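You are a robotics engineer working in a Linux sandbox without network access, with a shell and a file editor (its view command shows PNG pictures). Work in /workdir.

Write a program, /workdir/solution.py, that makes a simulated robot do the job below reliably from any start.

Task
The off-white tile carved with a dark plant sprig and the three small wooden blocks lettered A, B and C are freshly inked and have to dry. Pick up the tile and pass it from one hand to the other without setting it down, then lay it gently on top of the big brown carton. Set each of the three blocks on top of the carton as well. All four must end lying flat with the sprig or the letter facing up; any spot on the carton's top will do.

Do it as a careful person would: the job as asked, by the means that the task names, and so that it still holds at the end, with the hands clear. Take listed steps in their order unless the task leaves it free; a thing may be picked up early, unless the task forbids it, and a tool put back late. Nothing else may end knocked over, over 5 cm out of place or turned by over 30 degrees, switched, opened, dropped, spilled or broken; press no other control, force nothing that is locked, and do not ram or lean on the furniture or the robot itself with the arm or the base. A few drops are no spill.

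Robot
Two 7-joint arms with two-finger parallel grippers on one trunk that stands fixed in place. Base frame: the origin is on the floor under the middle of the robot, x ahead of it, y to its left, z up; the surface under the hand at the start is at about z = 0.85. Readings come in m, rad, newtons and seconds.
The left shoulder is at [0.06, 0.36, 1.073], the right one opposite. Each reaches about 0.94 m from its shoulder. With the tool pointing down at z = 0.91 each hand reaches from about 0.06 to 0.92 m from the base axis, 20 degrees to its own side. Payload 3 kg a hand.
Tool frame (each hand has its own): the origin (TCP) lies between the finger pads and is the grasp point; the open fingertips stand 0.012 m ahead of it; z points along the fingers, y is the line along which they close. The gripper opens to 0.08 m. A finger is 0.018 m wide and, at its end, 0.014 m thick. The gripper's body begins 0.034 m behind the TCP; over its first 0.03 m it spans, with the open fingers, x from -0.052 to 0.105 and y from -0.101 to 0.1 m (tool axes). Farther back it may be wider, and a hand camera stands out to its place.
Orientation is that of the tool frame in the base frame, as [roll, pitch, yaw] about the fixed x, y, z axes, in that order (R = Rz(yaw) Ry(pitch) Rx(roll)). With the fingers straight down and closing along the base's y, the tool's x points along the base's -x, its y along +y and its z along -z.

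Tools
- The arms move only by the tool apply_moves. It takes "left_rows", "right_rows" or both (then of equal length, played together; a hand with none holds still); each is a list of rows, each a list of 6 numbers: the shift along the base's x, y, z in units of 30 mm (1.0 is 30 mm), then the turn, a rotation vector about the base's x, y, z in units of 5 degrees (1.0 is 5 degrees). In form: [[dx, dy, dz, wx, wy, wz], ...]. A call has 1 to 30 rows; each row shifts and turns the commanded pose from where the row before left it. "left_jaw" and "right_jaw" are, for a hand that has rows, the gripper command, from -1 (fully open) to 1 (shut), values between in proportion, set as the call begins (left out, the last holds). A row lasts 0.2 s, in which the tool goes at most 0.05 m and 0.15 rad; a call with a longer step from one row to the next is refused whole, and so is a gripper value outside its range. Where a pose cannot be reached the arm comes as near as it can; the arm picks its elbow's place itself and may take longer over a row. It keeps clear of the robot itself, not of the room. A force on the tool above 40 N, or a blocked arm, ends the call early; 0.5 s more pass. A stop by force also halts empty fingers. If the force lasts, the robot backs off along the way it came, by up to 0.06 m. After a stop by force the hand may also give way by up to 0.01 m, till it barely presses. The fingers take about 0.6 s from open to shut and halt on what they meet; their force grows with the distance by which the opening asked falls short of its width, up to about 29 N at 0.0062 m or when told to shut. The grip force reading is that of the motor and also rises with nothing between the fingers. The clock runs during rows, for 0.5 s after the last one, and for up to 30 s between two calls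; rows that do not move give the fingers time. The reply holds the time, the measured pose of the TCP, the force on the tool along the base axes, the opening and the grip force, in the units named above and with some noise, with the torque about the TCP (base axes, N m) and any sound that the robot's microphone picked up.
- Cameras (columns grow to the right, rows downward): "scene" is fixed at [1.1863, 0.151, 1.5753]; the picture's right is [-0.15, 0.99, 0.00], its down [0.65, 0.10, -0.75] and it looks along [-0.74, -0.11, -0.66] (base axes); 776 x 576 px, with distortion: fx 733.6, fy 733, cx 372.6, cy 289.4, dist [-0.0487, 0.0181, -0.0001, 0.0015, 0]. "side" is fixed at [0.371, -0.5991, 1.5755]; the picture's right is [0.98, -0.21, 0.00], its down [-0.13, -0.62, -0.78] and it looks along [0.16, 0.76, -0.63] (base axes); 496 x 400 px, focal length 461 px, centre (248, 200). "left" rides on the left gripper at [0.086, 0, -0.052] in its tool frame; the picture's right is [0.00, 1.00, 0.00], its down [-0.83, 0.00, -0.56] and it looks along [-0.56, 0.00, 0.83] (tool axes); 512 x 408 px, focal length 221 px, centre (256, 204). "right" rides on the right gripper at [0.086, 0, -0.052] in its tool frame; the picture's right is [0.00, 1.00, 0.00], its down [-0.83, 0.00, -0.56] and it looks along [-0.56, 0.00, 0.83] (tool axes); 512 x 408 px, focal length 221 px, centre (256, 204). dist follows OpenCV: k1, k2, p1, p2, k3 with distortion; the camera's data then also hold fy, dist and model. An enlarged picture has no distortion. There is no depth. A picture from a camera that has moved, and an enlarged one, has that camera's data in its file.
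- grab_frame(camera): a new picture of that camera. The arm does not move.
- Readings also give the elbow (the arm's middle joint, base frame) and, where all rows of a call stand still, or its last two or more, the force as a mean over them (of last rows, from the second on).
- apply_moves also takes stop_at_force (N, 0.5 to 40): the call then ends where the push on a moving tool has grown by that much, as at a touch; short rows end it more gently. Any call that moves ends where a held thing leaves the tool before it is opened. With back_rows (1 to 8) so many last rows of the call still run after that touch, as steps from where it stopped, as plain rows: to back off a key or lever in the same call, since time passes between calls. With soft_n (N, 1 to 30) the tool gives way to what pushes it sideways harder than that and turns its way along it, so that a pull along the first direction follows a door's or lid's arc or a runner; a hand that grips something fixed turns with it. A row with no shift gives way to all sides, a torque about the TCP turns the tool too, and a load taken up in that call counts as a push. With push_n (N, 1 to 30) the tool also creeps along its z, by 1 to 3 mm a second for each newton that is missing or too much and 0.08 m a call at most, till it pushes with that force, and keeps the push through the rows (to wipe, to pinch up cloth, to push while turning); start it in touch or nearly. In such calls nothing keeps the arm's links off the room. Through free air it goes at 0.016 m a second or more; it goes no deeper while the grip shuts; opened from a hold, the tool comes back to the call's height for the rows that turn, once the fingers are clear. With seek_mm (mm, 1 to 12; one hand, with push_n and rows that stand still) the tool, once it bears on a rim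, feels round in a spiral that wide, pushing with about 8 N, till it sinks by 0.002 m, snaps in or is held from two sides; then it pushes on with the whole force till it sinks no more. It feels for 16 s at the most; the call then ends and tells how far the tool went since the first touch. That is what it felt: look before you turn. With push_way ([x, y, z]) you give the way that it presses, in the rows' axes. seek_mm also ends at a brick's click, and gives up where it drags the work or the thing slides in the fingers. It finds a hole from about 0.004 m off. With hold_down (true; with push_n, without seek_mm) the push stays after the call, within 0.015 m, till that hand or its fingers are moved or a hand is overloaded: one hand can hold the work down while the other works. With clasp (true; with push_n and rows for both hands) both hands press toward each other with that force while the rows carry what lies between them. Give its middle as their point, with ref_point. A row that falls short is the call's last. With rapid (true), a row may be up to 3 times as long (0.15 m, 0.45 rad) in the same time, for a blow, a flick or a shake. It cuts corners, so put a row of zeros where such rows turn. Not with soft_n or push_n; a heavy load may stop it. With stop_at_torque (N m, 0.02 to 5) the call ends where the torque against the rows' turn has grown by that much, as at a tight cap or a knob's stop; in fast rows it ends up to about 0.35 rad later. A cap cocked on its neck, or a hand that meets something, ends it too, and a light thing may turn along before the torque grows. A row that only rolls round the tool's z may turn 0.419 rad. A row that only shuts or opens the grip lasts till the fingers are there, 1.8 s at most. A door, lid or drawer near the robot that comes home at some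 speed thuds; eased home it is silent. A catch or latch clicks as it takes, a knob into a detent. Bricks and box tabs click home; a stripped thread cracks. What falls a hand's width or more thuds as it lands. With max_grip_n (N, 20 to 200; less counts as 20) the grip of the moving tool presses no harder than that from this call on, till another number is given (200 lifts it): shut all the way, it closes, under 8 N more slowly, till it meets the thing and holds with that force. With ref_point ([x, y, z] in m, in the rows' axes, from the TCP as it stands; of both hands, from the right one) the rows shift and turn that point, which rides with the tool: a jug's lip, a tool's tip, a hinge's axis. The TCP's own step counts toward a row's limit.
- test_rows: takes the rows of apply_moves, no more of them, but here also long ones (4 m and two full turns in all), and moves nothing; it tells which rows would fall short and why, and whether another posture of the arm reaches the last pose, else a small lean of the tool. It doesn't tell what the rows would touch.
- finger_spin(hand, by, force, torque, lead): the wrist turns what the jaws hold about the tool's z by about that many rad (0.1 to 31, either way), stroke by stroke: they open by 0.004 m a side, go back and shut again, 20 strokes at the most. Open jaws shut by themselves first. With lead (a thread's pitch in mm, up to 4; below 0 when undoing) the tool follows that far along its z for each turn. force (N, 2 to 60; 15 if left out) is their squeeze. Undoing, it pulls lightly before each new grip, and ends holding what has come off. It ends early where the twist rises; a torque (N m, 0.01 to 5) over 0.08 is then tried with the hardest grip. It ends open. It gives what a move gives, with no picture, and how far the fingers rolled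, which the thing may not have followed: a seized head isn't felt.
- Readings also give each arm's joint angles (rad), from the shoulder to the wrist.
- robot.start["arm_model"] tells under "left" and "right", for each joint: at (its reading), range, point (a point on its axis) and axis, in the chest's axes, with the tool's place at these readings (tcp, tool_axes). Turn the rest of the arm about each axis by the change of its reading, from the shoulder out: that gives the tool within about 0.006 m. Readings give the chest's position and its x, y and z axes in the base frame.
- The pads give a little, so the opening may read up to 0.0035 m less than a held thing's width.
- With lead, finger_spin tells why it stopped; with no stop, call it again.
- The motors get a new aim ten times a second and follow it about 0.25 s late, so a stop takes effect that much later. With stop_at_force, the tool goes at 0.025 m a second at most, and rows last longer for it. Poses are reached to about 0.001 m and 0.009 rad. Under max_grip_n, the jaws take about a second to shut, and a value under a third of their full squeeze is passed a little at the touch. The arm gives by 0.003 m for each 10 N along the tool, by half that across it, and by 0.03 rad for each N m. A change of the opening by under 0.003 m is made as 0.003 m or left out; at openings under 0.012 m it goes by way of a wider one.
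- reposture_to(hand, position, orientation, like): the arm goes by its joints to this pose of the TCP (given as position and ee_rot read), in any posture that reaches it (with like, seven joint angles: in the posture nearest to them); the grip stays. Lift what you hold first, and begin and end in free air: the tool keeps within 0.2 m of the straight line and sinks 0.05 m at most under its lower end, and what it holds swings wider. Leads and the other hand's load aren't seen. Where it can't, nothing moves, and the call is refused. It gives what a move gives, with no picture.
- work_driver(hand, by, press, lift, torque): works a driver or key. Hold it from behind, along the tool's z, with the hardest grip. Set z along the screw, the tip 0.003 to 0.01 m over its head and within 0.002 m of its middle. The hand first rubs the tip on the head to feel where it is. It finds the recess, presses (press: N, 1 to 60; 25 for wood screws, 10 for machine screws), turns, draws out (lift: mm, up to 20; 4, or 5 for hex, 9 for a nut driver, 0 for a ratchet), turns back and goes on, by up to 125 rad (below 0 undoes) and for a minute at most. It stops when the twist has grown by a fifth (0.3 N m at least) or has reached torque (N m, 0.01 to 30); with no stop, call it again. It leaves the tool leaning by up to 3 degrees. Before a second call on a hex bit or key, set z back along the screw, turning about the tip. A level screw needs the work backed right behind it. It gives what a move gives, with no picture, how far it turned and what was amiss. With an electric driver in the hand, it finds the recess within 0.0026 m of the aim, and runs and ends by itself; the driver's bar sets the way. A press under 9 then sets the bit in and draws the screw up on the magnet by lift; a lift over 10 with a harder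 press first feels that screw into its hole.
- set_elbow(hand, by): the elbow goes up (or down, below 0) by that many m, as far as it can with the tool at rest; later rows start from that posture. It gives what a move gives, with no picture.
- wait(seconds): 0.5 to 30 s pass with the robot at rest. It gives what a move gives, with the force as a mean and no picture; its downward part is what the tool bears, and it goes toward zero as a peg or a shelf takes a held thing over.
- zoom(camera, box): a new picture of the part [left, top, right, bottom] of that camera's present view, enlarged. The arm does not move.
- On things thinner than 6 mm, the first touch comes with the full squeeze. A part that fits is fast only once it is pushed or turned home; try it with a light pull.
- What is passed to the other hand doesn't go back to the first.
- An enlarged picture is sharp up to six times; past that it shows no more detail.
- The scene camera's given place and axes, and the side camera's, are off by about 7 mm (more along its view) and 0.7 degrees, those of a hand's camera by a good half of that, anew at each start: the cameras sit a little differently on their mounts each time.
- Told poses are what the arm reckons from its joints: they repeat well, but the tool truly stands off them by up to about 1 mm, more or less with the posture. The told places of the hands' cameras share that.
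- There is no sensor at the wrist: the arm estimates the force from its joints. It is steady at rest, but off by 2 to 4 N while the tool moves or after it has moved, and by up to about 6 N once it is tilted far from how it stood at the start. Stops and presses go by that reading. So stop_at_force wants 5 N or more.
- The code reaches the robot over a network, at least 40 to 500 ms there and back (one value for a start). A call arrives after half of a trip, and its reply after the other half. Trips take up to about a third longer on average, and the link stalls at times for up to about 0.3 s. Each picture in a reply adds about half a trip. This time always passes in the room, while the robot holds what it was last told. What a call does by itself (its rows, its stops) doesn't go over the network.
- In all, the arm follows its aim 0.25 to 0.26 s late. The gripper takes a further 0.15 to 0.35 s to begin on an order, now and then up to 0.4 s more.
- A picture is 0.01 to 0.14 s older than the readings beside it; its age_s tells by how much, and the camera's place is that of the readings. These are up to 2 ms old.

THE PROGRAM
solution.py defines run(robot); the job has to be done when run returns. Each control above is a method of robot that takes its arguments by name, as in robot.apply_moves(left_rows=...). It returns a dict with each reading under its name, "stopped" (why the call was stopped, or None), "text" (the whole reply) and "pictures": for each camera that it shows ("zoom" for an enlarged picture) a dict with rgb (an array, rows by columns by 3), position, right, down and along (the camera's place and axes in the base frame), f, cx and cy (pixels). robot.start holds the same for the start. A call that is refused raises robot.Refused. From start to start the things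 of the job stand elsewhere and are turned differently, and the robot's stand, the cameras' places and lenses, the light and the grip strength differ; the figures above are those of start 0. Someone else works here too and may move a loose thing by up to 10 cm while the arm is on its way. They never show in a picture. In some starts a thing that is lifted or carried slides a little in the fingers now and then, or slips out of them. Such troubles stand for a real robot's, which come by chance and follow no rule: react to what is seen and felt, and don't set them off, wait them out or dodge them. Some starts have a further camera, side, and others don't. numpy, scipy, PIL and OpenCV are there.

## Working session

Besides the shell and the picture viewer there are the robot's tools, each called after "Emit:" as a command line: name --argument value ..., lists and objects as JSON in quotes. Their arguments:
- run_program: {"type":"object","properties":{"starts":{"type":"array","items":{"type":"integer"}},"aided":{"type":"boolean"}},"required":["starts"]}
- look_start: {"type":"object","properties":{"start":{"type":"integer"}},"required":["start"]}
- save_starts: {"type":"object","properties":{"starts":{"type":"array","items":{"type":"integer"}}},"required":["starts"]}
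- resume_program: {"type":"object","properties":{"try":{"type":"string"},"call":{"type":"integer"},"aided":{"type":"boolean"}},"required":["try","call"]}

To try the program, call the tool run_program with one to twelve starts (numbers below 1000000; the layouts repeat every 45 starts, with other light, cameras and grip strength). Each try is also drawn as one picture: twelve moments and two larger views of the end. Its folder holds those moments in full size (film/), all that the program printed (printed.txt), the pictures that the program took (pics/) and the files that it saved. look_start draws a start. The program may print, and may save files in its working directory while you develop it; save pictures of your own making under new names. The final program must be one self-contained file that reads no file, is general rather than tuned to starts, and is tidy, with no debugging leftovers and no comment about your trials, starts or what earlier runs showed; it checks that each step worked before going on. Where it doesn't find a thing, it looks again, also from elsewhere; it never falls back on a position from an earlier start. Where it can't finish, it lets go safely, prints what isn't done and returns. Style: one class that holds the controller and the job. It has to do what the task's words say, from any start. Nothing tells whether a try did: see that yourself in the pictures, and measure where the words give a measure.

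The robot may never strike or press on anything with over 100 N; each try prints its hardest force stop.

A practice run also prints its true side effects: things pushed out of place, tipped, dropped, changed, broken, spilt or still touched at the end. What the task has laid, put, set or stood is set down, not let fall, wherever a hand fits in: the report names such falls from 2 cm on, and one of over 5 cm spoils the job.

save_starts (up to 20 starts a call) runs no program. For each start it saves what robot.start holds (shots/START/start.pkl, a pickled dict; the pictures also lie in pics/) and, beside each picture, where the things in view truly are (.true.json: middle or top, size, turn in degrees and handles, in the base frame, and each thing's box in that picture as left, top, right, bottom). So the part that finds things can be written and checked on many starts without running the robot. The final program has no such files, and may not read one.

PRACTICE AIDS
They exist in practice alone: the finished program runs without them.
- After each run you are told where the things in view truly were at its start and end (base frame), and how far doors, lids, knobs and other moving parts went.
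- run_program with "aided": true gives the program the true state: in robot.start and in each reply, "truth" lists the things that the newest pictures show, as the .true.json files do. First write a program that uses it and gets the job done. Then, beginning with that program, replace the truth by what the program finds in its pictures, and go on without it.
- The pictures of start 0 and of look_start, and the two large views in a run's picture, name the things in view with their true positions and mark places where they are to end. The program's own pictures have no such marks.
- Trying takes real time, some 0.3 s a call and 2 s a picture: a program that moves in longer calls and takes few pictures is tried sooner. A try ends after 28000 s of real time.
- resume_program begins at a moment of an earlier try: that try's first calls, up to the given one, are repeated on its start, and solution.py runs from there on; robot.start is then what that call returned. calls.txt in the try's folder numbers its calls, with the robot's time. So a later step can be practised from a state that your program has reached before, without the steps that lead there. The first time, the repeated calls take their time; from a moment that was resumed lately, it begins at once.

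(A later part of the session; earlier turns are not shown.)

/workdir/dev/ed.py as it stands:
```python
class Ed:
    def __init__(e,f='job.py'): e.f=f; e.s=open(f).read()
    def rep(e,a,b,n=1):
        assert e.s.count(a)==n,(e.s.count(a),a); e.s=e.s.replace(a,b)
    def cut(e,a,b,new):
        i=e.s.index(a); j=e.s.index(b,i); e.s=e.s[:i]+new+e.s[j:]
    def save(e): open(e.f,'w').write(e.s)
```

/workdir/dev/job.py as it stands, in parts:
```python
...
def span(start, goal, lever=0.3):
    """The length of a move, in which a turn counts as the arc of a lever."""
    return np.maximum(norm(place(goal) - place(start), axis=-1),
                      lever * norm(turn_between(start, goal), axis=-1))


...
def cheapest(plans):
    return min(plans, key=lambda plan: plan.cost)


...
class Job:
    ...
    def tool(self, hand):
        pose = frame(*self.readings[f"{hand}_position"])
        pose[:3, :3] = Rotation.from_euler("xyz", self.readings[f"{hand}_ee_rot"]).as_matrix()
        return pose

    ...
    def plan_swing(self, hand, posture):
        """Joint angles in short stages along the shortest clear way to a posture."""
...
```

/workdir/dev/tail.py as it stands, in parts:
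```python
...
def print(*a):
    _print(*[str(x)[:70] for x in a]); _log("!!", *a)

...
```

```bash
cd /workdir/dev; cat mock.py; cat tail.py; cat mk.sh rep.sh; cat x2.py
```

```text
import sys,time,os
os.environ['OMP_NUM_THREADS']='1'; os.environ['OPENBLAS_NUM_THREADS']='1'
import numpy as np
from common import load
import types,collections
src=open('/workdir/dev/job.py').read()
src=src.replace("            fine &= (slack > ","            WHY(hand,legs,leg,fine,slack,least<=limit,names,angles,model)\n            fine &= (slack > ")
job=types.ModuleType('job'); sys.modules['job']=job; exec(compile(src,'job.py','exec'),job.__dict__)
from job import *
why=collections.deque(maxlen=int(os.environ.get("N",14)))
def WHY(hand,legs,leg,fine,slack,hit,names,q,model):
    names=list(names)+['arm']; c=collections.Counter()
    for i in range(len(slack)):
        if slack[i]<=0.05 or not fine[i]: c['q%d'%(1+np.argmin(np.abs(q[i][:,None]-model['range']).min(1)-0.365*(np.arange(7)==3)))]+=1
        elif hit[i].any(): b,k=np.argwhere(hit[i])[0]; c[f'{names[k]}{k if names[k]=="fixed" else ""}:{b}']+=1
        else: c['ok']+=1
    why.append(f'{hand} {leg}/{legs} {dict(c)}')
job.WHY=WHY
np.set_printoptions(precision=3,suppress=True,linewidth=200)
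class Refused(Exception): pass
class Fake:
    Refused=Refused
    def __init__(s,d): s.start=d; s.r={k:v for k,v in d.items() if k!='pictures'}; s.t=0; s.slack=9; s.calls=0
    def apply_moves(s,**k):
        s.calls+=1
        for h in OTHER:
            if h+'_rows' not in k: continue
            m=s.J.models[h]; q=np.array([s.r[h+'_joint angles']],float)
            if h not in s.aim: s.aim[h]=s.J.tool(h)
            a=s.aim[h].copy()
            assert len(k[h+'_rows'])<=30
            for row in k[h+'_rows']:
                row=np.array(row,float); assert norm(row[:3])*0.03<=0.05 and norm(row[3:])*np.radians(5)<=0.15
                a[:3,3]+=row[:3]*0.03; a[:3,:3]=Rotation.from_rotvec(row[3:]*np.radians(5)).as_matrix()@a[:3,:3]
                q,e=solve(m,q,a[None]); s.t+=0.2
                s.slack=min(s.slack,np.abs(q[0][:,None]-m['range']).min())
            s.t+=0.8
            T=chain(m,q)[0][0]; s.aim[h]=T if e[0]>0.002 else a
            s.r=dict(s.r); s.r[h+'_joint angles']=q[0]; s.r[h+'_position']=place(T); s.r[h+'_ee_rot']=Rotation.from_matrix(T[:3,:3]).as_euler('xyz')
            if h+'_jaw' in k: s.r[h+'_grip_width']=max((1-k[h+'_jaw'])*0.04,s.inside.get(h,0))
        s.r['stopped']=None
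        return s.r
    def reposture_to(s,hand,position,orientation,like):
        h=hand; m=s.J.models[h]; s.calls+=1; q=np.array([like]); a=frame(*position); a[:3,:3]=Rotation.from_euler('xyz',orientation).as_matrix()
        s.t+=1+1.3*np.abs(q[0]-s.r[h+'_joint angles']).max(); s.aim[h]=a
        s.r=dict(s.r); s.r[h+'_joint angles']=q[0]; s.r[h+'_position']=place(a); s.r[h+'_ee_rot']=orientation; s.r['stopped']=None
        return s.r
TAB={17:(0.72,-0.088,-45),21:(0.72,-0.088,-45),27:(0.72,-0.088,-45),29:(0.72,-0.018,-45)}
def truth(s):
    d,T=load(s); g=lambda n:[t for t in T if t['name']==n]
    B=lambda t,n: Box(frame(*t['centre'],t['yaw']),SIZES[n])
    th={'carton':B(g('stock carton')[0],'carton'),'tile':B(g('lino block')[0],'tile')}
    for n,t in zip(BLOCKS,g('type block')): th[n]=B(t,n)
    if s in TAB: x,y,a=TAB[s]
    else:
        a=0
        if g('edition book'): c=g('edition book')[0]['centre']; x,y=c[0]+0.22,c[1]+0.18
        else: x,y=0.62,0
    tb=th['table']=Box(frame(x,y,0.425,a),SIZES['table'])
    th['book']=Box(tb.pose@frame(-0.22,-0.18,0.434),SIZES['book'])
    return d,th,[Box(tb.pose@frame(-0.01,-0.16,0.425),np.array([0.16,0.195,0.005]))]
class M(Job):
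    def survey(s):
        for hand, lookouts in LOOKOUTS.items():
            s.rest(OTHER[hand])
            for lookout in lookouts: s.travel(hand, with_lens_at(*lookout)[None])
            s.rest(hand)
        if not s.things: s.things=dict(s.th); s.sheets=s.sh
        table=s.things['table']
        s.keep_out = Box(table.pose @ frame(0, table.size[1] / 2 + 0.35, 0.5), np.array([0.66, 0.2, 2.0]))
    def snap(s,h): s.robot.t+=0.5; return View(None,s.tool(h)@frame(*LENS),0,0)
    def notice(s,v,names): return list(names)
    def gauge(s,t): pass
    def swing(s,h,p): n=s.robot.calls; super().swing(h,p); s.log.append('~'+h[0]+('R' if p is s.resting[h] else '')+('!' if h in s.loads else '')+str(s.robot.calls-n))
    def release(s,h,o):
        s.robot.inside[h]=0; s.last=s.things[s.loads[h][0]]; super().release(h,o)
    def examine(s,n,spot):
        u=upright(s.last); flat=frame(*spot[:2],TABLE_TOP+u.size[2]/2,heading(u.pose)); s.things[n]=Box(flat@inv(u.pose)@s.last.pose,SIZES[n]); s.log.append(f'f{s.things[n].pose[2,2]:.0f}/{np.degrees(np.arccos(min(1,u.pose[2,2]))):.0f}')
        s.look_round(spot+[0,0,0.015],0.2,3)
    def check_carton(s,v): return v
    def touch_down(s,h,goal,early): s.move(h,[goal],0.01)
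    def grip(s,h,n,w,w2): s.robot.inside[h]=w; super().grip(h,n,w,w2); s.log.append(f'{h[0]}:{n}'+(f'({heading(s.aims[h]@inv(LEVEL)):.0f})' if n=='tile' else ''))
    def push_tile_in(s):
        if len(s.log)>32: raise RuntimeError('loop')
        super().push_tile_in(); s.log.append(f'in{s.margin("tile")*1000:.0f}')
    def approach(s,h,n,*a):
        if n=='tile' and a[-1]==h: s.log.append(h[0].upper())
        return super().approach(h,n,*a)
    def lay_down(s,h,p): super().lay_down(h,p); s.log.append(f'lay({heading(s.aims[h]@inv(LEVEL)):.0f},{-s.margin("tile")*1000:.0f})')
    def push_tile(s):
        a=s.things['tile'].pose; s.log.append('P')
        if len(s.log)>32: raise RuntimeError('loop')
        super().push_tile(); b=s.things['tile'].pose; s.J_tr.append(b)
        if norm(place(a)-place(b))>1e-4: s.log[-1]=f'P{1000*norm(place(a)-place(b)):.0f}/{-1000*gap(place(b),s.things["table"],2):.0f}'
    def set_block(s,h,lane):
        if len(s.log)>32: raise RuntimeError('loop')
        super().set_block(h,lane); s.log.append('>c' if lane is None else '>t')
job.find_mount=lambda *a: np.zeros(3)
def one(s,verbose=False):
    d,th,sh=truth(s); rb=Fake(d); rb.aim={}; rb.inside={}; J=M(rb); rb.J=J; J.th=th; J.sh=sh; J.log=[]; J.J_tr=[]
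    out=[]; job.print=(lambda *a: out.append(' '.join(map(str,a))))
    t0=time.time()
    if verbose:
        J.survey()
        while True:
            t1=time.time()
            try: more=J.step()
            except RuntimeError as e: print(e,J.log,J.joints('left'),J.joints('right')); print('\n'.join(why)); break
            if verbose>1: print(J.log[-3:],round(time.time()-t1,1),round(rb.t),J.joints('left'),J.joints('right'))
            if not more: break
    else: J.work()
    return f'{s} cpu {time.time()-t0:.0f} sim {rb.t:.0f} calls {rb.calls} slack {rb.slack:.2f} '+' '.join(J.log)+' | '+'; '.join(dict.fromkeys(o[:60] for o in out))
if __name__=='__main__':
    if sys.argv[1]=='v': [print(one(int(a),1)) for a in sys.argv[2:]]
    else:
        from multiprocessing import Pool
        L=range(45) if sys.argv[1]=='all' else list(map(int,sys.argv[1:]))
        with Pool(2) as p:
            for r in p.imap(one,L): print(r,flush=True)


# ---- DEBUG TAIL
_print = print
def _log(*a):
    with open('debug.txt', 'a') as f:
        _print(*a, file=f)
def _wrap(name):
    inner = getattr(Job, name)
    def outer(self, *a, **k):
        _log(f"[{self.readings['time']:.0f}] {name} {[x for x in a if isinstance(x, (str, float))]}")
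        return inner(self, *a, **k)
    setattr(Job, name, outer)
for _n in "survey push_tile pick_tile hand_over lay_tile push_tile_in move_block set_block inspect locate examine push swing".split():
    _wrap(_n)
def _fmt(p):
    return f"({p[0,3]:.4f},{p[1,3]:.4f},{p[2,3]:.4f},{heading(p):.1f})"
_cmd = Job.command
def _command(self, hand, rows, opening=None, **o):
    try:
        return _cmd(self, hand, rows, opening, **o)
    finally:
        r = self.readings
        if "approached as far" in r["text"]:
            _log("    SHORT", hand, r["text"].split("approached as far")[1][:110].replace("\n", " "))
        if r["stopped"] or o or (opening is not None and len(rows) == 1):
            _log(f"    {hand} {o} open={opening} -> w={self.opening(hand):.4f} at {np.round(r[hand+'_position'],4)} F={np.round(r[hand+'_ft_force'],1)} stop={(r['stopped'] or '')[:70]}")
Job.command = _command
_notice = Job.notice
def _n2(self, view, names):
    old = {n: self.things[n].pose for n in names}
    seen = _notice(self, view, names)
    _log("    notice " + "; ".join(f"{n} " + (f"{_fmt(self.things[n].pose)} d={1000*span(old[n], self.things[n].pose, 0.06):.0f} L={fit_print(view, n, self.things[n])[1]:.2f}" if n in seen else "unseen") for n in names))
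    return seen
Job.notice = _n2
_survey = Job.survey
def _s2(self):
    _survey(self)
    _log("    " + "; ".join(f"{n} {_fmt(b.pose)}" for n, b in self.things.items()))
Job.survey = _s2
_cc = Job.check_carton
def _c2(self, view):
    v = _cc(self, view)
    _log("    carton " + _fmt(self.things["carton"].pose))
    return v
Job.check_carton = _c2
def print(*a):
    _print(*[str(x)[:70] for x in a]); _log("!!", *a)

import pickle as _pickle
_snap = Job.snap
_truth = {}
class _Spy:
    def __init__(self, robot): self._r = robot; self.start = robot.start; self.Refused = robot.Refused; self.n = 0
    def __getattr__(self, k):
        f = getattr(self._r, k)
        def g(**a):
            r = f(**a); self.n += 1
            keep = {x: r[x] for x in r if x.endswith(("angles", "position", "ee_rot", "width")) or x in ("time", "stopped")}
            with open("moves.pkl", "ab") as out:
                _pickle.dump((self.n, k, a, keep, r["text"] if k != "grab_frame" else ""), out)
            if k == "grab_frame":
                for t in r.get("truth") or []:
                    if t["name"] in ("lino block", "type block") and (t.get("tilt") or 0) > 3:
                        _log("    TRUE tilted", t["name"], t["centre"], t["yaw"], t.get("tilt"))
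            if k == "apply_moves" and "left the" in (r["stopped"] or ""):
                h = "left" if "left_rows" in a else "right"
                _log("    SLIP", self.n, h, np.round(r[h + "_position"], 3), np.round(r[h + "_ee_rot"], 2), r["stopped"][:20], "of", len(a[h + "_rows"]), np.round(a[h + "_rows"][min(int(r["stopped"].split()[3]), len(a[h + "_rows"])) - 1], 2))
            return r
        return g
_step = Job.step
def _step2(self):
    _pickle.dump({k: v for k, v in self.__dict__.items() if k not in ("robot", "readings")} | {"things": {k: tuple(v) for k, v in self.things.items()}, "trunk": [tuple(b) for b in self.trunk], "keep_out": tuple(self.keep_out), "sheets": [tuple(b) for b in self.sheets]}, open(f"state_{self.robot.n}.pkl", "wb"))
    _log(f"  (call {self.robot.n})")
    return _step(self)
Job.step = _step2
def run(robot):
    Job(_Spy(robot)).work()
cat /workdir/dev/job.py /workdir/dev/tail.py > /workdir/solution.py
for d in /workdir/runs/$1_start*; do echo "== $(basename $d)"; grep "SHORT\|SLIP\|!!\|examine\|locate \['right\|TRUE" $d/debug.txt | grep -v "All four" | cut -c1-${2:-150} | uniq | head -${3:-14}; done


def run(robot):
    import pickle
    rng = np.random.default_rng(int(abs(robot.start["right_position"][1]) * 1e6))
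    spy = _Spy(robot); J = Job(spy)
    shots = []
    truth = {}
    snap = J.snap
    grab = robot.grab_frame
    class R2(_Spy):
        def grab_frame(self, **a):
            r = grab(**a); truth["now"] = r["truth"]; return r
    J.robot = R2(robot)
    def snap2(h):
        v = snap(h); shots.append(dict(tag=tag, hand=h, rgb=v.rgb.astype(np.float16), pose=v.pose, focal=v.focal, centre=v.centre, truth=truth["now"])); return v
    J.snap = snap2
    tag = "first"; J.survey(); tag = "other"
    try:
        for _ in range(4):
            if not J.loads: J.pick_tile()
        goal = frame(0.42, 0.08, 1.0, 10) @ LEVEL
        J.move("right", [frame(0.3, 0.03, 1.03, 0) @ LEVEL, goal])
        print("q", J.joints("right"))
        way = -1 if J.joints("right")[6] > -0.6 else 1
        roll = 140
        J.follow("right", [goal @ frame(yaw=way * roll / 2), goal @ frame(yaw=way * roll)], 0.03)
        print("q", J.joints("right"))
        J.release("right", 0.08); J.back_off("right"); J.things.pop("tile")
        J.follow("right", [frame(z=0.1) @ J.aims["right"] @ frame(yaw=-way * roll)], 0.03)
    except RuntimeError as e:
        print(e)
    J.rest("right")
    for name in BLOCKS:
        try:
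            J.notice(J.look_at("left", place(top(J.things[name])), 0.25), [name])
            plan, opening = min(J.grasp_options("left", name), key=lambda p: p[0].cost)
            J.move("left", plan.route, opening=opening); J.move("left", plan.steps[1:2], 0.02)
            J.grip("left", name, opening - 0.022)
            J.move("left", plan.steps[2:])
            up = frame(z=rng.uniform(0.05, 0.1)) @ J.aims["left"]
            J.follow("left", [up @ frame(pitch=rng.choice([-1, 1]) * rng.uniform(35, 55))], 0.03)
            J.release("left", 0.08); J.things.pop(name)
        except RuntimeError as e:
            print(e); J.things.pop(name, None)
    J.rest("left")
    tag = "survey"
    for hand, lookouts in LOOKOUTS.items():
        for lookout in lookouts:
            J.travel(hand, with_lens_at(*lookout)[None]); J.snap(hand)
    seen = {}
    for s in shots[-5:]:
        for t in s["truth"]:
            if t["name"] in ("type block", "lino block"): seen[tuple(t["centre"])] = t
    for i, (c, t) in enumerate(seen.items()):
        print(t["name"][:4], c, t["yaw"], t.get("tilt"))
        tried = []; tag = f"close{i}"
        for _ in range(3):
            try:
                if c[2] > 0.8: tried.append(place(J.look_at("left", np.array(c), 0.22, tried).pose))
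            except RuntimeError as e:
                print(e)
    pickle.dump(dict(shots=[s for s in shots if s["tag"] != "other"], items=list(seen.values()), things={k: tuple(v) for k, v in J.things.items()}), open("data.pkl", "wb"))
```

```bash
cd /workdir/dev; time python mock.py all > m_all.txt 2>&1; grep -v "| All four lie on the carton.$" m_all.txt | cut -c1-300; awk '{print $3}' m_all.txt | sort -n | tail -3; grep -E "^(38|19|28|33|12|25) " m_all.txt | cut -c1-200
```

```text
25
26
26
12 cpu 19 sim 182 calls 72 slack 0.31 P P107/20 ~r4 r:tile(29) l:tile(-135) lay(-91,30) ~rR2 L in18 r:A >c r:B >c r:C >c | All four lie on the carton.
19 cpu 19 sim 184 calls 67 slack 0.16 P P226/20 r:tile(-1) l:tile(-165) lay(-92,43) ~rR2 L in8 r:B >c r:A >c r:C >c | All four lie on the carton.
25 cpu 15 sim 189 calls 74 slack 0.11 P P239/15 r:tile(3) l:tile(-115) ~r4 lay(-89,37) ~rR2 L in19 r:B >c r:C >c r:A >c ~rR2 | All four lie on the carton.
28 cpu 21 sim 187 calls 72 slack 0.11 P P206/26 r:tile(-0) l:tile(-160) ~r4 lay(-90,40) R in17 r:B >c r:C >c r:A ~r!3 >c | All four lie on the carton.
33 cpu 18 sim 180 calls 71 slack 0.10 P P53/26 r:tile(4) l:tile(175) ~r4 lay(-97,43) ~rR2 L in8 r:B >c r:A >c r:C >c | All four lie on the carton.
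38 cpu 18 sim 191 calls 84 slack 0.28 P P30/15 ~r4 r:tile(23) l:tile(-125) lay(-89,30) ~rR2 L in18 l:C >c ~lR4 r:A >c l:B ~l!3 >c ~lR4 | All four lie on the carton.
real	7m30.797s
user	14m33.732s
sys	0m2.943s
```

```bash
cd /workdir/dev; cp job.py job_v4.py; cat > /tmp/e.py <<'EOF'
from ed import Ed
e=Ed()
e.rep('''        self.placed = set()  # what a hand has set down on the carton
''','''        self.placed = set()  # what a hand has set down on the carton
        self.balked = set()  # hands that fell short on a straight line, and had better change posture
''')
e.rep('''        if stopped or span(self.tool(hand), poses[-1]) > 0.01:
            raise RuntimeError(f"the {hand} hand didn't arrive: {stopped or 'out of reach'}")
''','''        if stopped:
            raise RuntimeError(f"the {hand} hand was stopped: {stopped}")
        if span(self.tool(hand), poses[-1]) > 0.01:
            self.balked.add(hand)
            raise RuntimeError(f"the {hand} hand fell short")
''')
e.rep('''        for angles in self.plan_swing(hand, posture):
''','''        self.balked.discard(hand)
        for angles in self.plan_swing(hand, posture):
''')
e.rep('''                costs += extra[tries] + 0.15 * norm(starts - joints, axis=1) + 2 * (postures is not None)
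''','''                costs += extra[tries] + 0.15 * norm(starts - joints, axis=1)
                costs += 4 * (hand in self.balked) if postures is None else 2
''')
e.rep('''        if hopeful.any() and np.isinf(cheapest(plans).cost):
''','''        if hopeful.any() and (hand in self.balked or np.isinf(cheapest(plans).cost)):
''')
e.save()
EOF
PYTHONPATH=. python /tmp/e.py; python mock.py 38 3 | cut -c1-200; sh mk.sh; python -c "
ran=[0,51,62,64,66,70,72,74,75,78,91,93,94,95,96,97,98,99,100,101,107,109,112,136,137,143,147,152,154,157,160,163,173]
print(sorted(set(range(45))-{r%45 for r in ran}))"
```

```text
38 cpu 22 sim 191 calls 84 slack 0.28 P P30/15 ~r4 r:tile(23) l:tile(-125) lay(-89,30) ~rR2 L in18 l:C >c ~lR4 r:A >c l:B ~l!3 >c ~lR4 | All four lie on the carton.
3 cpu 17 sim 179 calls 64 slack 0.43 P P236/26 r:tile(-10) l:tile(-180) lay(-98,37) R in19 r:C >c r:B >c r:A >c | All four lie on the carton.
[13, 14, 15, 16, 18, 20, 23, 24, 26, 31, 32, 34, 35, 36, 37, 39, 40, 41, 42, 43, 44]
```

Emit:
run_program --starts '[193,194,195,196,198,200,203,204,206,211,212,218]'

```text
start 193: the program ran to its end; ended at 364 s after 160 calls; force stops 0; side effects: none; picture: runs/023_start193/film.png
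truly, at the start (base frame, m): lino block middle [0.371, 0.185, 0.856], turned 17.0 degrees; stock carton middle [0.728, -0.171, 0.95], turned 159.0 degrees; type block middle [0.449, 0.061, 0.862], turned -137.0 degrees; type block middle [0.611, 0.125, 0.862], turned 176.0 degrees; type block middle [0.475, 0.213, 0.862], turned 99.0 degrees; etching paper middle [0.61, -0.16, 0.85], its own corners [[0.535, -0.255, 0.85], [0.685, -0.255, 0.85], [0.685, -0.065, 0.85], [0.535, -0.065, 0.85]], 100% lying open; painting middle [0.62, 0.68, 1.015], turned 180.0 degrees; edition book middle [0.4, -0.18, 0.859], turned 0.0 degrees; etching paper middle [0.42, -0.16, 0.85], its own corners [[0.345, -0.255, 0.85], [0.495, -0.255, 0.85], [0.495, -0.065, 0.85], [0.345, -0.065, 0.85]], 100% lying open; easel ledge middle [0.62, 0.66, 0.914], slid to -0.0 (shut 0.0, open 0.4)
truly, at the end (base frame, m): lino block middle [0.729, -0.117, 1.056], turned 23.0 degrees; stock carton middle [0.728, -0.171, 0.95], turned 159.0 degrees; type block middle [0.684, -0.241, 1.062], turned -120.0 degrees; type block middle [0.761, -0.253, 1.062], turned 150.0 degrees; type block middle [0.635, -0.159, 1.062], turned 150.0 degrees
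truly, parts that move: easel ledge slides from 0 (shut) to 400 (open) mm: -0 at the start, -0 to -0 on the way, -0 at the end; paper table etching paper drawer slides from 0 (shut) to 381 (open) mm: 0 at the start, 0 to 0 on the way, 0 at the end; paper table blotters drawer slides from 0 (shut) to 381 (open) mm: 0 at the start, 0 to 0 on the way, 0 at the end; paper table white mounts drawer slides from 0 (shut) to 381 (open) mm: 0 at the start, 0 to 0 on the way, 0 at the end
A has moved
A has moved
Trouble: B slipped out of the right hand
Trouble: B slipped out of the right hand
Trouble: B slipped out of the right hand
All four lie on the carton.

start 194: the program ran to its end; ended at 1119 s after 447 calls; force stops 0; side effects: type c tipped; type b on the floor; type block was let fall 4 cm into its place; picture: runs/023_start194/film.png
truly, at the start (base frame, m): lino block middle [0.386, 0.05, 0.856], turned -90.0 degrees; stock carton middle [0.796, -0.148, 0.95], turned 105.0 degrees; type block middle [0.59, 0.276, 0.862], turned -148.0 degrees; type block middle [0.517, 0.082, 0.862], turned 108.0 degrees; type block middle [0.487, 0.26, 0.862], turned -166.0 degrees; etching paper middle [0.61, -0.16, 0.85], its own corners [[0.535, -0.255, 0.85], [0.685, -0.255, 0.85], [0.685, -0.065, 0.85], [0.535, -0.065, 0.85]], 100% lying open; painting middle [0.62, 0.68, 1.015], turned 180.0 degrees; etching paper middle [0.42, -0.16, 0.85], its own corners [[0.345, -0.255, 0.85], [0.495, -0.255, 0.85], [0.495, -0.065, 0.85], [0.345, -0.065, 0.85]], 100% lying open; edition book middle [0.4, -0.18, 0.859], turned 0.0 degrees
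truly, at the end (base frame, m): lino block middle [0.784, -0.123, 1.056], turned 1.0 degrees; stock carton middle [0.796, -0.148, 0.95], turned 105.0 degrees; type block middle [0.687, -0.116, 1.062], turned 0.0 degrees; type block middle [0.214, 0.156, 0.012], turned 109.0 degrees; type block middle [0.714, 0.2, 0.863], turned -153.0 degrees
truly, parts that move: paper table etching paper drawer slides from 0 (shut) to 381 (open) mm: 0 at the start, 0 to 0 on the way, 0 at the end; paper table blotters drawer slides from 0 (shut) to 381 (open) mm: 0 at the start, 0 to 0 on the way, 0 at the end; paper table white mounts drawer slides from 0 (shut) to 381 (open) mm: 0 at the start, 0 to 0 on the way, 0 at the end; paper table cream mounts drawer slides from 0 (shut) to 381 (open) mm: 0 at the start, 0 to 0 on the way, 0 at the end; easel ledge slides from 0 (shut) to 400 (open) mm: -0 at the start, -0 to -0 on the way, -0 at the end
Trouble: C slipped out of the left hand
Trouble: B slipped out of the right hand
B doesn't lie with its print up
Trouble: C slipped out of the right hand
B doesn't lie with its print up
C doesn't lie with its print up
C doesn't lie with its print up
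Trouble: C slipped out of the right hand
B doesn't lie with its print up
C doesn't lie with its print up
Trouble: B slipped out of the left hand
B doesn't lie with its print up
C doesn't lie with its print up
C doesn't lie with its print up
C doesn't lie with its print up
Trouble: C slipped out of the right hand
B doesn't lie with its print up
C doesn't lie with its print up
C doesn't lie with its print up
Trouble: C doesn't show where it was
B doesn't lie with its print up
C doesn't lie with its print up
Trouble: C slipped out of the right hand
Not on the carton as asked: B, C

start 195: the program ran to its end; ended at 221 s after 96 calls; force stops 0; side effects: none; picture: runs/023_start195/film.png
truly, at the start (base frame, m): lino block middle [0.37, 0.138, 0.856], turned 15.0 degrees; stock carton middle [0.82, -0.15, 0.95], turned 90.0 degrees; type block middle [0.532, 0.056, 0.862], turned -103.0 degrees; type block middle [0.579, 0.126, 0.862], turned 117.0 degrees; type block middle [0.616, 0.023, 0.862], turned 173.0 degrees; etching paper middle [0.61, -0.16, 0.85], its own corners [[0.535, -0.255, 0.85], [0.685, -0.255, 0.85], [0.685, -0.065, 0.85], [0.535, -0.065, 0.85]], 100% lying open; edition book middle [0.4, -0.18, 0.859], turned 0.0 degrees; etching paper middle [0.42, -0.16, 0.85], its own corners [[0.345, -0.255, 0.85], [0.495, -0.255, 0.85], [0.495, -0.065, 0.85], [0.345, -0.065, 0.85]], 100% lying open
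truly, at the end (base frame, m): lino block middle [0.762, -0.125, 1.056], turned 29.0 degrees; stock carton middle [0.819, -0.15, 0.95], turned 90.0 degrees; type block middle [0.709, -0.226, 1.062], turned 180.0 degrees; type block middle [0.797, -0.241, 1.062], turned 90.0 degrees; type block middle [0.859, -0.193, 1.062], turned -89.0 degrees
truly, parts that move: paper table etching paper drawer slides from 0 (shut) to 381 (open) mm: 0 at the start, 0 to 0 on the way, 0 at the end; paper table blotters drawer slides from 0 (shut) to 381 (open) mm: 0 at the start, 0 to 0 on the way, 0 at the end; paper table white mounts drawer slides from 0 (shut) to 381 (open) mm: 0 at the start, 0 to 0 on the way, 0 at the end
All four lie on the carton.

start 196: the program ran to its end; ended at 331 s after 147 calls; force stops 0; side effects: none; picture: runs/023_start196/film.png
truly, at the start (base frame, m): lino block middle [0.406, 0.081, 0.856], turned -36.0 degrees; stock carton middle [0.851, -0.163, 0.95], turned 171.0 degrees; type block middle [0.632, 0.142, 0.862], turned 96.0 degrees; type block middle [0.412, 0.221, 0.862], turned 154.0 degrees; type block middle [0.56, 0.149, 0.862], turned -84.0 degrees; etching paper middle [0.61, -0.16, 0.85], its own corners [[0.535, -0.255, 0.85], [0.685, -0.255, 0.85], [0.685, -0.065, 0.85], [0.535, -0.065, 0.85]], 100% lying open; etching paper middle [0.42, -0.16, 0.85], its own corners [[0.345, -0.255, 0.85], [0.495, -0.255, 0.85], [0.495, -0.065, 0.85], [0.345, -0.065, 0.85]], 100% lying open; edition book middle [0.4, -0.18, 0.859], turned 0.0 degrees
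truly, at the end (base frame, m): lino block middle [0.82, -0.098, 1.056], turned 6.0 degrees; stock carton middle [0.851, -0.163, 0.95], turned 171.0 degrees; type block middle [0.855, -0.226, 1.062], turned 31.0 degrees; type block middle [0.782, -0.199, 1.062], turned -180.0 degrees; type block middle [0.817, -0.264, 1.062], turned -90.0 degrees
truly, parts that move: paper table etching paper drawer slides from 0 (shut) to 381 (open) mm: 0 at the start, 0 to 0 on the way, 0 at the end; paper table blotters drawer slides from 0 (shut) to 381 (open) mm: 0 at the start, 0 to 0 on the way, 0 at the end; paper table white mounts drawer slides from 0 (shut) to 381 (open) mm: 0 at the start, 0 to 0 on the way, 0 at the end; paper table cream mounts drawer slides from 0 (shut) to 381 (open) mm: 0 at the start, 0 to 0 on the way, 0 at the end
Trouble: B slipped out of the right hand
Trouble: B slipped out of the right hand
All four lie on the carton.

start 198: the program ran to its end; ended at 234 s after 97 calls; force stops 0; side effects: none; picture: runs/023_start198/film.png
truly, at the start (base frame, m): lino block middle [0.345, 0.083, 0.856], turned 120.0 degrees; stock carton middle [0.824, -0.202, 0.95], turned -83.0 degrees; type block middle [0.576, 0.134, 0.862], turned 71.0 degrees; type block middle [0.527, -0.007, 0.862], turned -26.0 degrees; type block middle [0.415, 0.267, 0.862], turned 5.0 degrees; edition book middle [0.4, -0.18, 0.859], turned 0.0 degrees; etching paper middle [0.42, -0.16, 0.85], its own corners [[0.345, -0.255, 0.85], [0.495, -0.255, 0.85], [0.495, -0.065, 0.85], [0.345, -0.065, 0.85]], 100% lying open; etching paper middle [0.61, -0.16, 0.85], its own corners [[0.535, -0.255, 0.85], [0.685, -0.255, 0.85], [0.685, -0.065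, 0.85], [0.535, -0.065, 0.85]], 100% lying open
truly, at the end (base frame, m): lino block middle [0.73, -0.168, 1.056], turned -173.0 degrees; stock carton middle [0.823, -0.201, 0.95], turned -83.0 degrees; type block middle [0.81, -0.276, 1.062], turned 90.0 degrees; type block middle [0.749, -0.285, 1.062], turned -90.0 degrees; type block middle [0.839, -0.152, 1.062], turned -149.0 degrees
truly, parts that move: paper table etching paper drawer slides from 0 (shut) to 381 (open) mm: 0 at the start, 0 to 0 on the way, 0 at the end; paper table blotters drawer slides from 0 (shut) to 381 (open) mm: 0 at the start, 0 to 0 on the way, 0 at the end; paper table white mounts drawer slides from 0 (shut) to 381 (open) mm: 0 at the start, 0 to 0 on the way, 0 at the end; paper table cream mounts drawer slides from 0 (shut) to 381 (open) mm: 0 at the start, 0 to 0 on the way, 0 at the end; easel ledge slides from 0 (shut) to 400 (open) mm: -0 at the start, -0 to -0 on the way, -0 at the end
All four lie on the carton.

start 200: the program ran to its end; ended at 388 s after 151 calls; force stops 0; side effects: none; picture: runs/023_start200/film.png
truly, at the start (base frame, m): lino block middle [0.42, 0.119, 0.856], turned -165.0 degrees; stock carton middle [0.794, -0.156, 0.95], turned -170.0 degrees; type block middle [0.446, 0.246, 0.862], turned 70.0 degrees; type block middle [0.523, 0.059, 0.862], turned 160.0 degrees; type block middle [0.72, 0.282, 0.862], turned 86.0 degrees; etching paper middle [0.66, -0.16, 0.85], its own corners [[0.585, -0.255, 0.85], [0.735, -0.255, 0.85], [0.735, -0.065, 0.85], [0.585, -0.065, 0.85]], 100% lying open; edition book middle [0.45, -0.18, 0.859], turned 0.0 degrees; etching paper middle [0.47, -0.16, 0.85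], its own corners [[0.395, -0.255, 0.85], [0.545, -0.255, 0.85], [0.545, -0.065, 0.85], [0.395, -0.065, 0.85]], 100% lying open
truly, at the end (base frame, m): lino block middle [0.753, -0.12, 1.056], turned -141.0 degrees; stock carton middle [0.794, -0.156, 0.95], turned -170.0 degrees; type block middle [0.822, -0.039, 1.062], turned -89.0 degrees; type block middle [0.766, -0.242, 1.062], turned 90.0 degrees; type block middle [0.85, -0.229, 1.062], turned -60.0 degrees
truly, parts that move: paper table etching paper drawer slides from 0 (shut) to 381 (open) mm: 0 at the start, 0 to 0 on the way, 0 at the end; paper table blotters drawer slides from 0 (shut) to 381 (open) mm: 0 at the start, 0 to 0 on the way, 0 at the end; paper table white mounts drawer slides from 0 (shut) to 381 (open) mm: 0 at the start, 0 to 0 on the way, 0 at the end; easel ledge slides from 0 (shut) to 400 (open) mm: -0 at the start, -0 to -0 on the way, -0 at the end
Trouble: C slipped out of the right hand
Trouble: no safe way for the right hand
All four lie on the carton.

start 203: the program ran to its end; ended at 260 s after 123 calls; force stops 0; side effects: none; picture: runs/023_start203/film.png
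truly, at the start (base frame, m): lino block middle [0.446, 0.068, 0.856], turned 96.0 degrees; stock carton middle [0.766, -0.166, 0.95], turned 72.0 degrees; type block middle [0.603, 0.173, 0.862], turned -68.0 degrees; type block middle [0.531, 0.251, 0.862], turned 86.0 degrees; type block middle [0.471, 0.227, 0.862], turned 6.0 degrees; etching paper middle [0.61, -0.16, 0.85], its own corners [[0.535, -0.255, 0.85], [0.685, -0.255, 0.85], [0.685, -0.065, 0.85], [0.535, -0.065, 0.85]], 100% lying open; etching paper middle [0.42, -0.16, 0.85], its own corners [[0.345, -0.255, 0.85], [0.495, -0.255, 0.85], [0.495, -0.065, 0.85], [0.345, -0.065, 0.85]], 100% lying open; edition book middle [0.4, -0.18, 0.859], turned 0.0 degrees; painting middle [0.62, 0.68, 1.015], turned 180.0 degrees
truly, at the end (base frame, m): lino block middle [0.698, -0.101, 1.056], turned 161.0 degrees; stock carton middle [0.766, -0.167, 0.95], turned 73.0 degrees; type block middle [0.789, -0.207, 1.062], turned -90.0 degrees; type block middle [0.704, -0.227, 1.062], turned -120.0 degrees; type block middle [0.635, -0.204, 1.062], turned 150.0 degrees
truly, parts that move: paper table etching paper drawer slides from 0 (shut) to 381 (open) mm: 0 at the start, 0 to 0 on the way, 0 at the end; paper table blotters drawer slides from 0 (shut) to 381 (open) mm: 0 at the start, 0 to 0 on the way, 0 at the end; paper table white mounts drawer slides from 0 (shut) to 381 (open) mm: 0 at the start, 0 to 0 on the way, 0 at the end; paper table cream mounts drawer slides from 0 (shut) to 381 (open) mm: 0 at the start, 0 to 0 on the way, 0 at the end; easel ledge slides from 0 (shut) to 400 (open) mm: -0 at the start, -0 to -0 on the way, -0 at the end
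Trouble: the left arm didn't take its posture: out of reach
All four lie on the carton.

start 204: the program ran to its end; ended at 234 s after 113 calls; force stops 0; side effects: none; picture: runs/023_start204/film.png
truly, at the start (base frame, m): lino block middle [0.471, 0.281, 0.856], turned -2.0 degrees; stock carton middle [0.818, -0.113, 0.95], turned 85.0 degrees; type block middle [0.51, 0.15, 0.862], turned -136.0 degrees; type block middle [0.594, 0.164, 0.862], turned 101.0 degrees; type block middle [0.332, 0.294, 0.862], turned 49.0 degrees; etching paper middle [0.61, -0.11, 0.85], its own corners [[0.535, -0.205, 0.85], [0.685, -0.205, 0.85], [0.685, -0.015, 0.85], [0.535, -0.015, 0.85]], 100% lying open; painting middle [0.62, 0.73, 1.015], turned 180.0 degrees
truly, at the end (base frame, m): lino block middle [0.74, -0.066, 1.056], turned -5.0 degrees; stock carton middle [0.817, -0.113, 0.95], turned 85.0 degrees; type block middle [0.729, -0.183, 1.062], turned -90.0 degrees; type block middle [0.789, -0.187, 1.062], turned 0.0 degrees; type block middle [0.828, -0.041, 1.062], turned -119.0 degrees
truly, parts that move: paper table etching paper drawer slides from 0 (shut) to 381 (open) mm: 0 at the start, 0 to 0 on the way, 0 at the end; paper table blotters drawer slides from 0 (shut) to 381 (open) mm: 0 at the start, 0 to 0 on the way, 0 at the end; easel ledge slides from 0 (shut) to 400 (open) mm: -0 at the start, -0 to -0 on the way, -0 at the end; paper table white mounts drawer slides from 0 (shut) to 381 (open) mm: 0 at the start, 0 to 0 on the way, 0 at the end
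All four lie on the carton.

start 206: the program ran to its end; ended at 450 s after 210 calls; force stops 0; side effects: none; picture: runs/023_start206/film.png
truly, at the start (base frame, m): lino block middle [0.347, 0.242, 0.856], turned 158.0 degrees; stock carton middle [0.799, -0.096, 0.95], turned -86.0 degrees; type block middle [0.671, 0.33, 0.862], turned -89.0 degrees; type block middle [0.539, 0.023, 0.862], turned -68.0 degrees; type block middle [0.42, 0.034, 0.862], turned -62.0 degrees
truly, at the end (base frame, m): lino block middle [0.732, -0.06, 1.056], turned -176.0 degrees; stock carton middle [0.798, -0.096, 0.95], turned -86.0 degrees; type block middle [0.815, -0.037, 1.062], turned 90.0 degrees; type block middle [0.791, -0.174, 1.062], turned -180.0 degrees; type block middle [0.72, -0.178, 1.062], turned -90.0 degrees
truly, parts that move: paper table etching paper drawer slides from 0 (shut) to 381 (open) mm: 0 at the start, 0 to 0 on the way, 0 at the end; paper table blotters drawer slides from 0 (shut) to 381 (open) mm: 0 at the start, 0 to 0 on the way, 0 at the end; paper table white mounts drawer slides from 0 (shut) to 381 (open) mm: 0 at the start, 0 to 0 on the way, 0 at the end; easel ledge slides from 0 (shut) to 400 (open) mm: -0 at the start, -0 to -0 on the way, -0 at the end
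Trouble: the right hand was stopped: stopped in row 4 (right hand): th
Trouble: tile doesn't show where it was
Trouble: C doesn't show where it was
Trouble: C slipped out of the right hand
Trouble: B slipped out of the right hand
All four lie on the carton.

start 211: the program ran to its end; ended at 260 s after 113 calls; force stops 0; side effects: none; picture: runs/023_start211/film.png
truly, at the start (base frame, m): lino block middle [0.491, 0.03, 0.856], turned 178.0 degrees; stock carton middle [0.817, -0.174, 0.95], turned 78.0 degrees; type block middle [0.579, -0.002, 0.862], turned 19.0 degrees; type block middle [0.511, 0.134, 0.862], turned 45.0 degrees; type block middle [0.408, 0.247, 0.862], turned 133.0 degrees; edition book middle [0.4, -0.18, 0.859], turned 0.0 degrees; etching paper middle [0.42, -0.16, 0.85], its own corners [[0.345, -0.255, 0.85], [0.495, -0.255, 0.85], [0.495, -0.065, 0.85], [0.345, -0.065, 0.85]], 100% lying open; etching paper middle [0.61, -0.16, 0.85], its own corners [[0.535, -0.255, 0.85], [0.685, -0.255, 0.85], [0.685, -0.065, 0.85], [0.535, -0.065, 0.85]], 100% lying open
truly, at the end (base frame, m): lino block middle [0.756, -0.129, 1.056], turned -176.0 degrees; stock carton middle [0.816, -0.175, 0.95], turned 78.0 degrees; type block middle [0.796, -0.23, 1.062], turned -90.0 degrees; type block middle [0.702, -0.242, 1.062], turned 90.0 degrees; type block middle [0.859, -0.226, 1.062], turned 1.0 degrees
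truly, parts that move: paper table etching paper drawer slides from 0 (shut) to 381 (open) mm: 0 at the start, 0 to 0 on the way, 0 at the end; paper table blotters drawer slides from 0 (shut) to 381 (open) mm: 0 at the start, 0 to 0 on the way, 0 at the end; paper table white mounts drawer slides from 0 (shut) to 381 (open) mm: 0 at the start, 0 to 0 on the way, 0 at the end; paper table cream mounts drawer slides from 0 (shut) to 381 (open) mm: 0 at the start, 0 to 0 on the way, 0 at the end
All four lie on the carton.

start 212: the program ran to its end; ended at 229 s after 105 calls; force stops 0; side effects: none; picture: runs/023_start212/film.png
truly, at the start (base frame, m): lino block middle [0.448, 0.026, 0.856], turned -85.0 degrees; stock carton middle [0.789, -0.165, 0.95], turned -87.0 degrees; type block middle [0.407, 0.278, 0.862], turned 29.0 degrees; type block middle [0.622, 0.059, 0.862], turned 42.0 degrees; type block middle [0.448, 0.151, 0.862], turned 119.0 degrees; edition book middle [0.4, -0.18, 0.859], turned 0.0 degrees; etching paper middle [0.42, -0.16, 0.85], its own corners [[0.345, -0.255, 0.85], [0.495, -0.255, 0.85], [0.495, -0.065, 0.85], [0.345, -0.065, 0.85]], 100% lying open
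truly, at the end (base frame, m): lino block middle [0.698, -0.129, 1.056], turned 4.0 degrees; stock carton middle [0.789, -0.165, 0.95], turned -87.0 degrees; type block middle [0.791, -0.106, 1.062], turned 151.0 degrees; type block middle [0.8, -0.225, 1.062], turned 0.0 degrees; type block middle [0.713, -0.244, 1.062], turned 90.0 degrees
truly, parts that move: paper table etching paper drawer slides from 0 (shut) to 381 (open) mm: 0 at the start, 0 to 0 on the way, 0 at the end; paper table blotters drawer slides from 0 (shut) to 381 (open) mm: 0 at the start, 0 to 0 on the way, 0 at the end; paper table white mounts drawer slides from 0 (shut) to 381 (open) mm: 0 at the start, 0 to 0 on the way, 0 at the end; paper table cream mounts drawer slides from 0 (shut) to 381 (open) mm: 0 at the start, 0 to 0 on the way, 0 at the end; easel ledge slides from 0 (shut) to 400 (open) mm: -0 at the start, -0 to -0 on the way, -0 at the end
All four lie on the carton.

start 218: the program ran to its end; ended at 235 s after 115 calls; force stops 0; side effects: none; picture: runs/023_start218/film.png
truly, at the start (base frame, m): lino block middle [0.385, 0.188, 0.856], turned 168.0 degrees; stock carton middle [0.807, -0.079, 0.95], turned 91.0 degrees; type block middle [0.607, 0.04, 0.862], turned 169.0 degrees; type block middle [0.649, 0.172, 0.862], turned 84.0 degrees; type block middle [0.519, 0.126, 0.862], turned -160.0 degrees; painting middle [0.67, 0.73, 1.015], turned 180.0 degrees
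truly, at the end (base frame, m): lino block middle [0.723, -0.036, 1.056], turned -179.0 degrees; stock carton middle [0.807, -0.08, 0.95], turned 91.0 degrees; type block middle [0.813, -0.124, 1.062], turned 151.0 degrees; type block middle [0.826, -0.018, 1.062], turned -90.0 degrees; type block middle [0.712, -0.14, 1.062], turned 60.0 degrees
truly, parts that move: paper table etching paper drawer slides from 0 (shut) to 381 (open) mm: 0 at the start, 0 to 0 on the way, 0 at the end; paper table blotters drawer slides from 0 (shut) to 381 (open) mm: 0 at the start, 0 to 0 on the way, 0 at the end; paper table white mounts drawer slides from 0 (shut) to 381 (open) mm: 0 at the start, 0 to 0 on the way, 0 at the end
All four lie on the carton.
```

```bash
cd /workdir; sh dev/rep.sh 023 170 12 | grep -v "^==.*\(195\|198\|204\|211\|212\|218\)"; grep -h SLIP runs/023_start194/debug.txt | cut -c1-200
```

```text
== 023_start193
!! A has moved
    SLIP 91 right [0.58  0.097 1.12 ] [ 3.14 -0.01 -1.64] stopped in row 8 (ri of 26 [-0.14 -0.12  0.76 -0.01  0.    0.  ]
!! Trouble: B slipped out of the right hand
    SLIP 110 right [0.601 0.115 0.947] [ 3.14  0.   -3.05] stopped in row 5 (ri of 5 [0 0 0 0 0 0]
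!! Trouble: B slipped out of the right hand
    SLIP 131 right [0.585 0.09  1.129] [ 3.14  0.   -2.25] stopped in row 9 (ri of 27 [0 0 0 0 0 0]
!! Trouble: B slipped out of the right hand
[353] examine ['B']
== 023_start194
    SLIP 67 left [0.555 0.136 1.002] [ 3.13 -0.26  2.41] stopped in row 12 (l of 30 [ 0.18 -0.35  0.16  0.    0.   -0.93]
!! Trouble: C slipped out of the left hand
    SLIP 107 right [0.518 0.082 0.948] [-3.14  0.   -2.82] stopped in row 5 (ri of 5 [0 0 0 0 0 0]
!! Trouble: B slipped out of the right hand
[232] examine ['B']
!! B doesn't lie with its print up
    SLIP 134 right [0.541 0.156 1.041] [ 3.14  0.   -2.08] stopped in row 5 (ri of 28 [-0.08 -0.09  0.76  0.    0.    0.  ]
!! Trouble: C slipped out of the right hand
[294] examine ['B']
!! B doesn't lie with its print up
[325] examine ['C']
!! C doesn't lie with its print up
== 023_start196
    SLIP 71 right [0.558 0.043 1.011] [ 3.14  0.   -1.84] stopped in row 10 (r of 26 [ 0.49 -0.6   0.22  0.    0.    0.21]
!! Trouble: B slipped out of the right hand
    SLIP 92 right [ 0.78  -0.214  1.087] [-3.14  0.   -1.57] stopped in row 4 (ri of 4 [0 0 0 0 0 0]
!! Trouble: B slipped out of the right hand
[318] examine ['A']
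[219] examine ['C']
== 023_start200
    SLIP 107 right [0.408 0.019 0.947] [-3.14 -0.   -2.1 ] stopped in row 5 (ri of 5 [0 0 0 0 0 0]
!! Trouble: C slipped out of the right hand
[272] examine ['A']
!! Trouble: no safe way for the right hand
[321] examine ['A']
== 023_start203
!! Trouble: the left arm didn't take its posture: out of reach
== 023_start206
!! Trouble: the right hand was stopped: stopped in row 4 (right hand): the force on the tool changed by as much as was asked; the commanded pose now lies on the row's lin
!! Trouble: tile doesn't show where it was
!! Trouble: C doesn't show where it was
    SLIP 118 right [0.422 0.032 0.948] [-3.14  0.   -1.09] stopped in row 5 (ri of 5 [0 0 0 0 0 0]
!! Trouble: C slipped out of the right hand
    SLIP 151 right [0.54  0.021 1.034] [-3.14  0.   -2.76] stopped in row 4 (ri of 23 [ 0.   -0.    0.76 -0.01 -0.    0.01]
!! Trouble: B slipped out of the right hand
[183] examine ['A']
    SLIP 67 left [0.555 0.136 1.002] [ 3.13 -0.26  2.41] stopped in row 12 (l of 30 [ 0.18 -0.35  0.16  0.    0.   -0.93]
    SLIP 107 right [0.518 0.082 0.948] [-3.14  0.   -2.82] stopped in row 5 (ri of 5 [0 0 0 0 0 0]
    SLIP 134 right [0.541 0.156 1.041] [ 3.14  0.   -2.08] stopped in row 5 (ri of 28 [-0.08 -0.09  0.76  0.    0.    0.  ]
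    SLIP 190 right [0.365 0.018 0.904] [-3.14  0.62  0.  ] stopped in row 4 (ri of 4 [0 0 0 0 0 0]
    SLIP 244 left [0.714 0.203 0.947] [ 3.14 -0.87 -1.18] stopped in row 5 (le of 5 [0 0 0 0 0 0]
    SLIP 351 right [0.363 0.017 0.927] [ 2.96  0.29 -0.85] stopped in row 24 (r of 29 [-0.01 -0.01 -0.04  0.63 -0.    0.71]
    SLIP 445 right [0.371 0.015 1.131] [ 3.14 -0.88  2.64] stopped in row 9 (ri of 30 [0 0 0 0 0 0]
```

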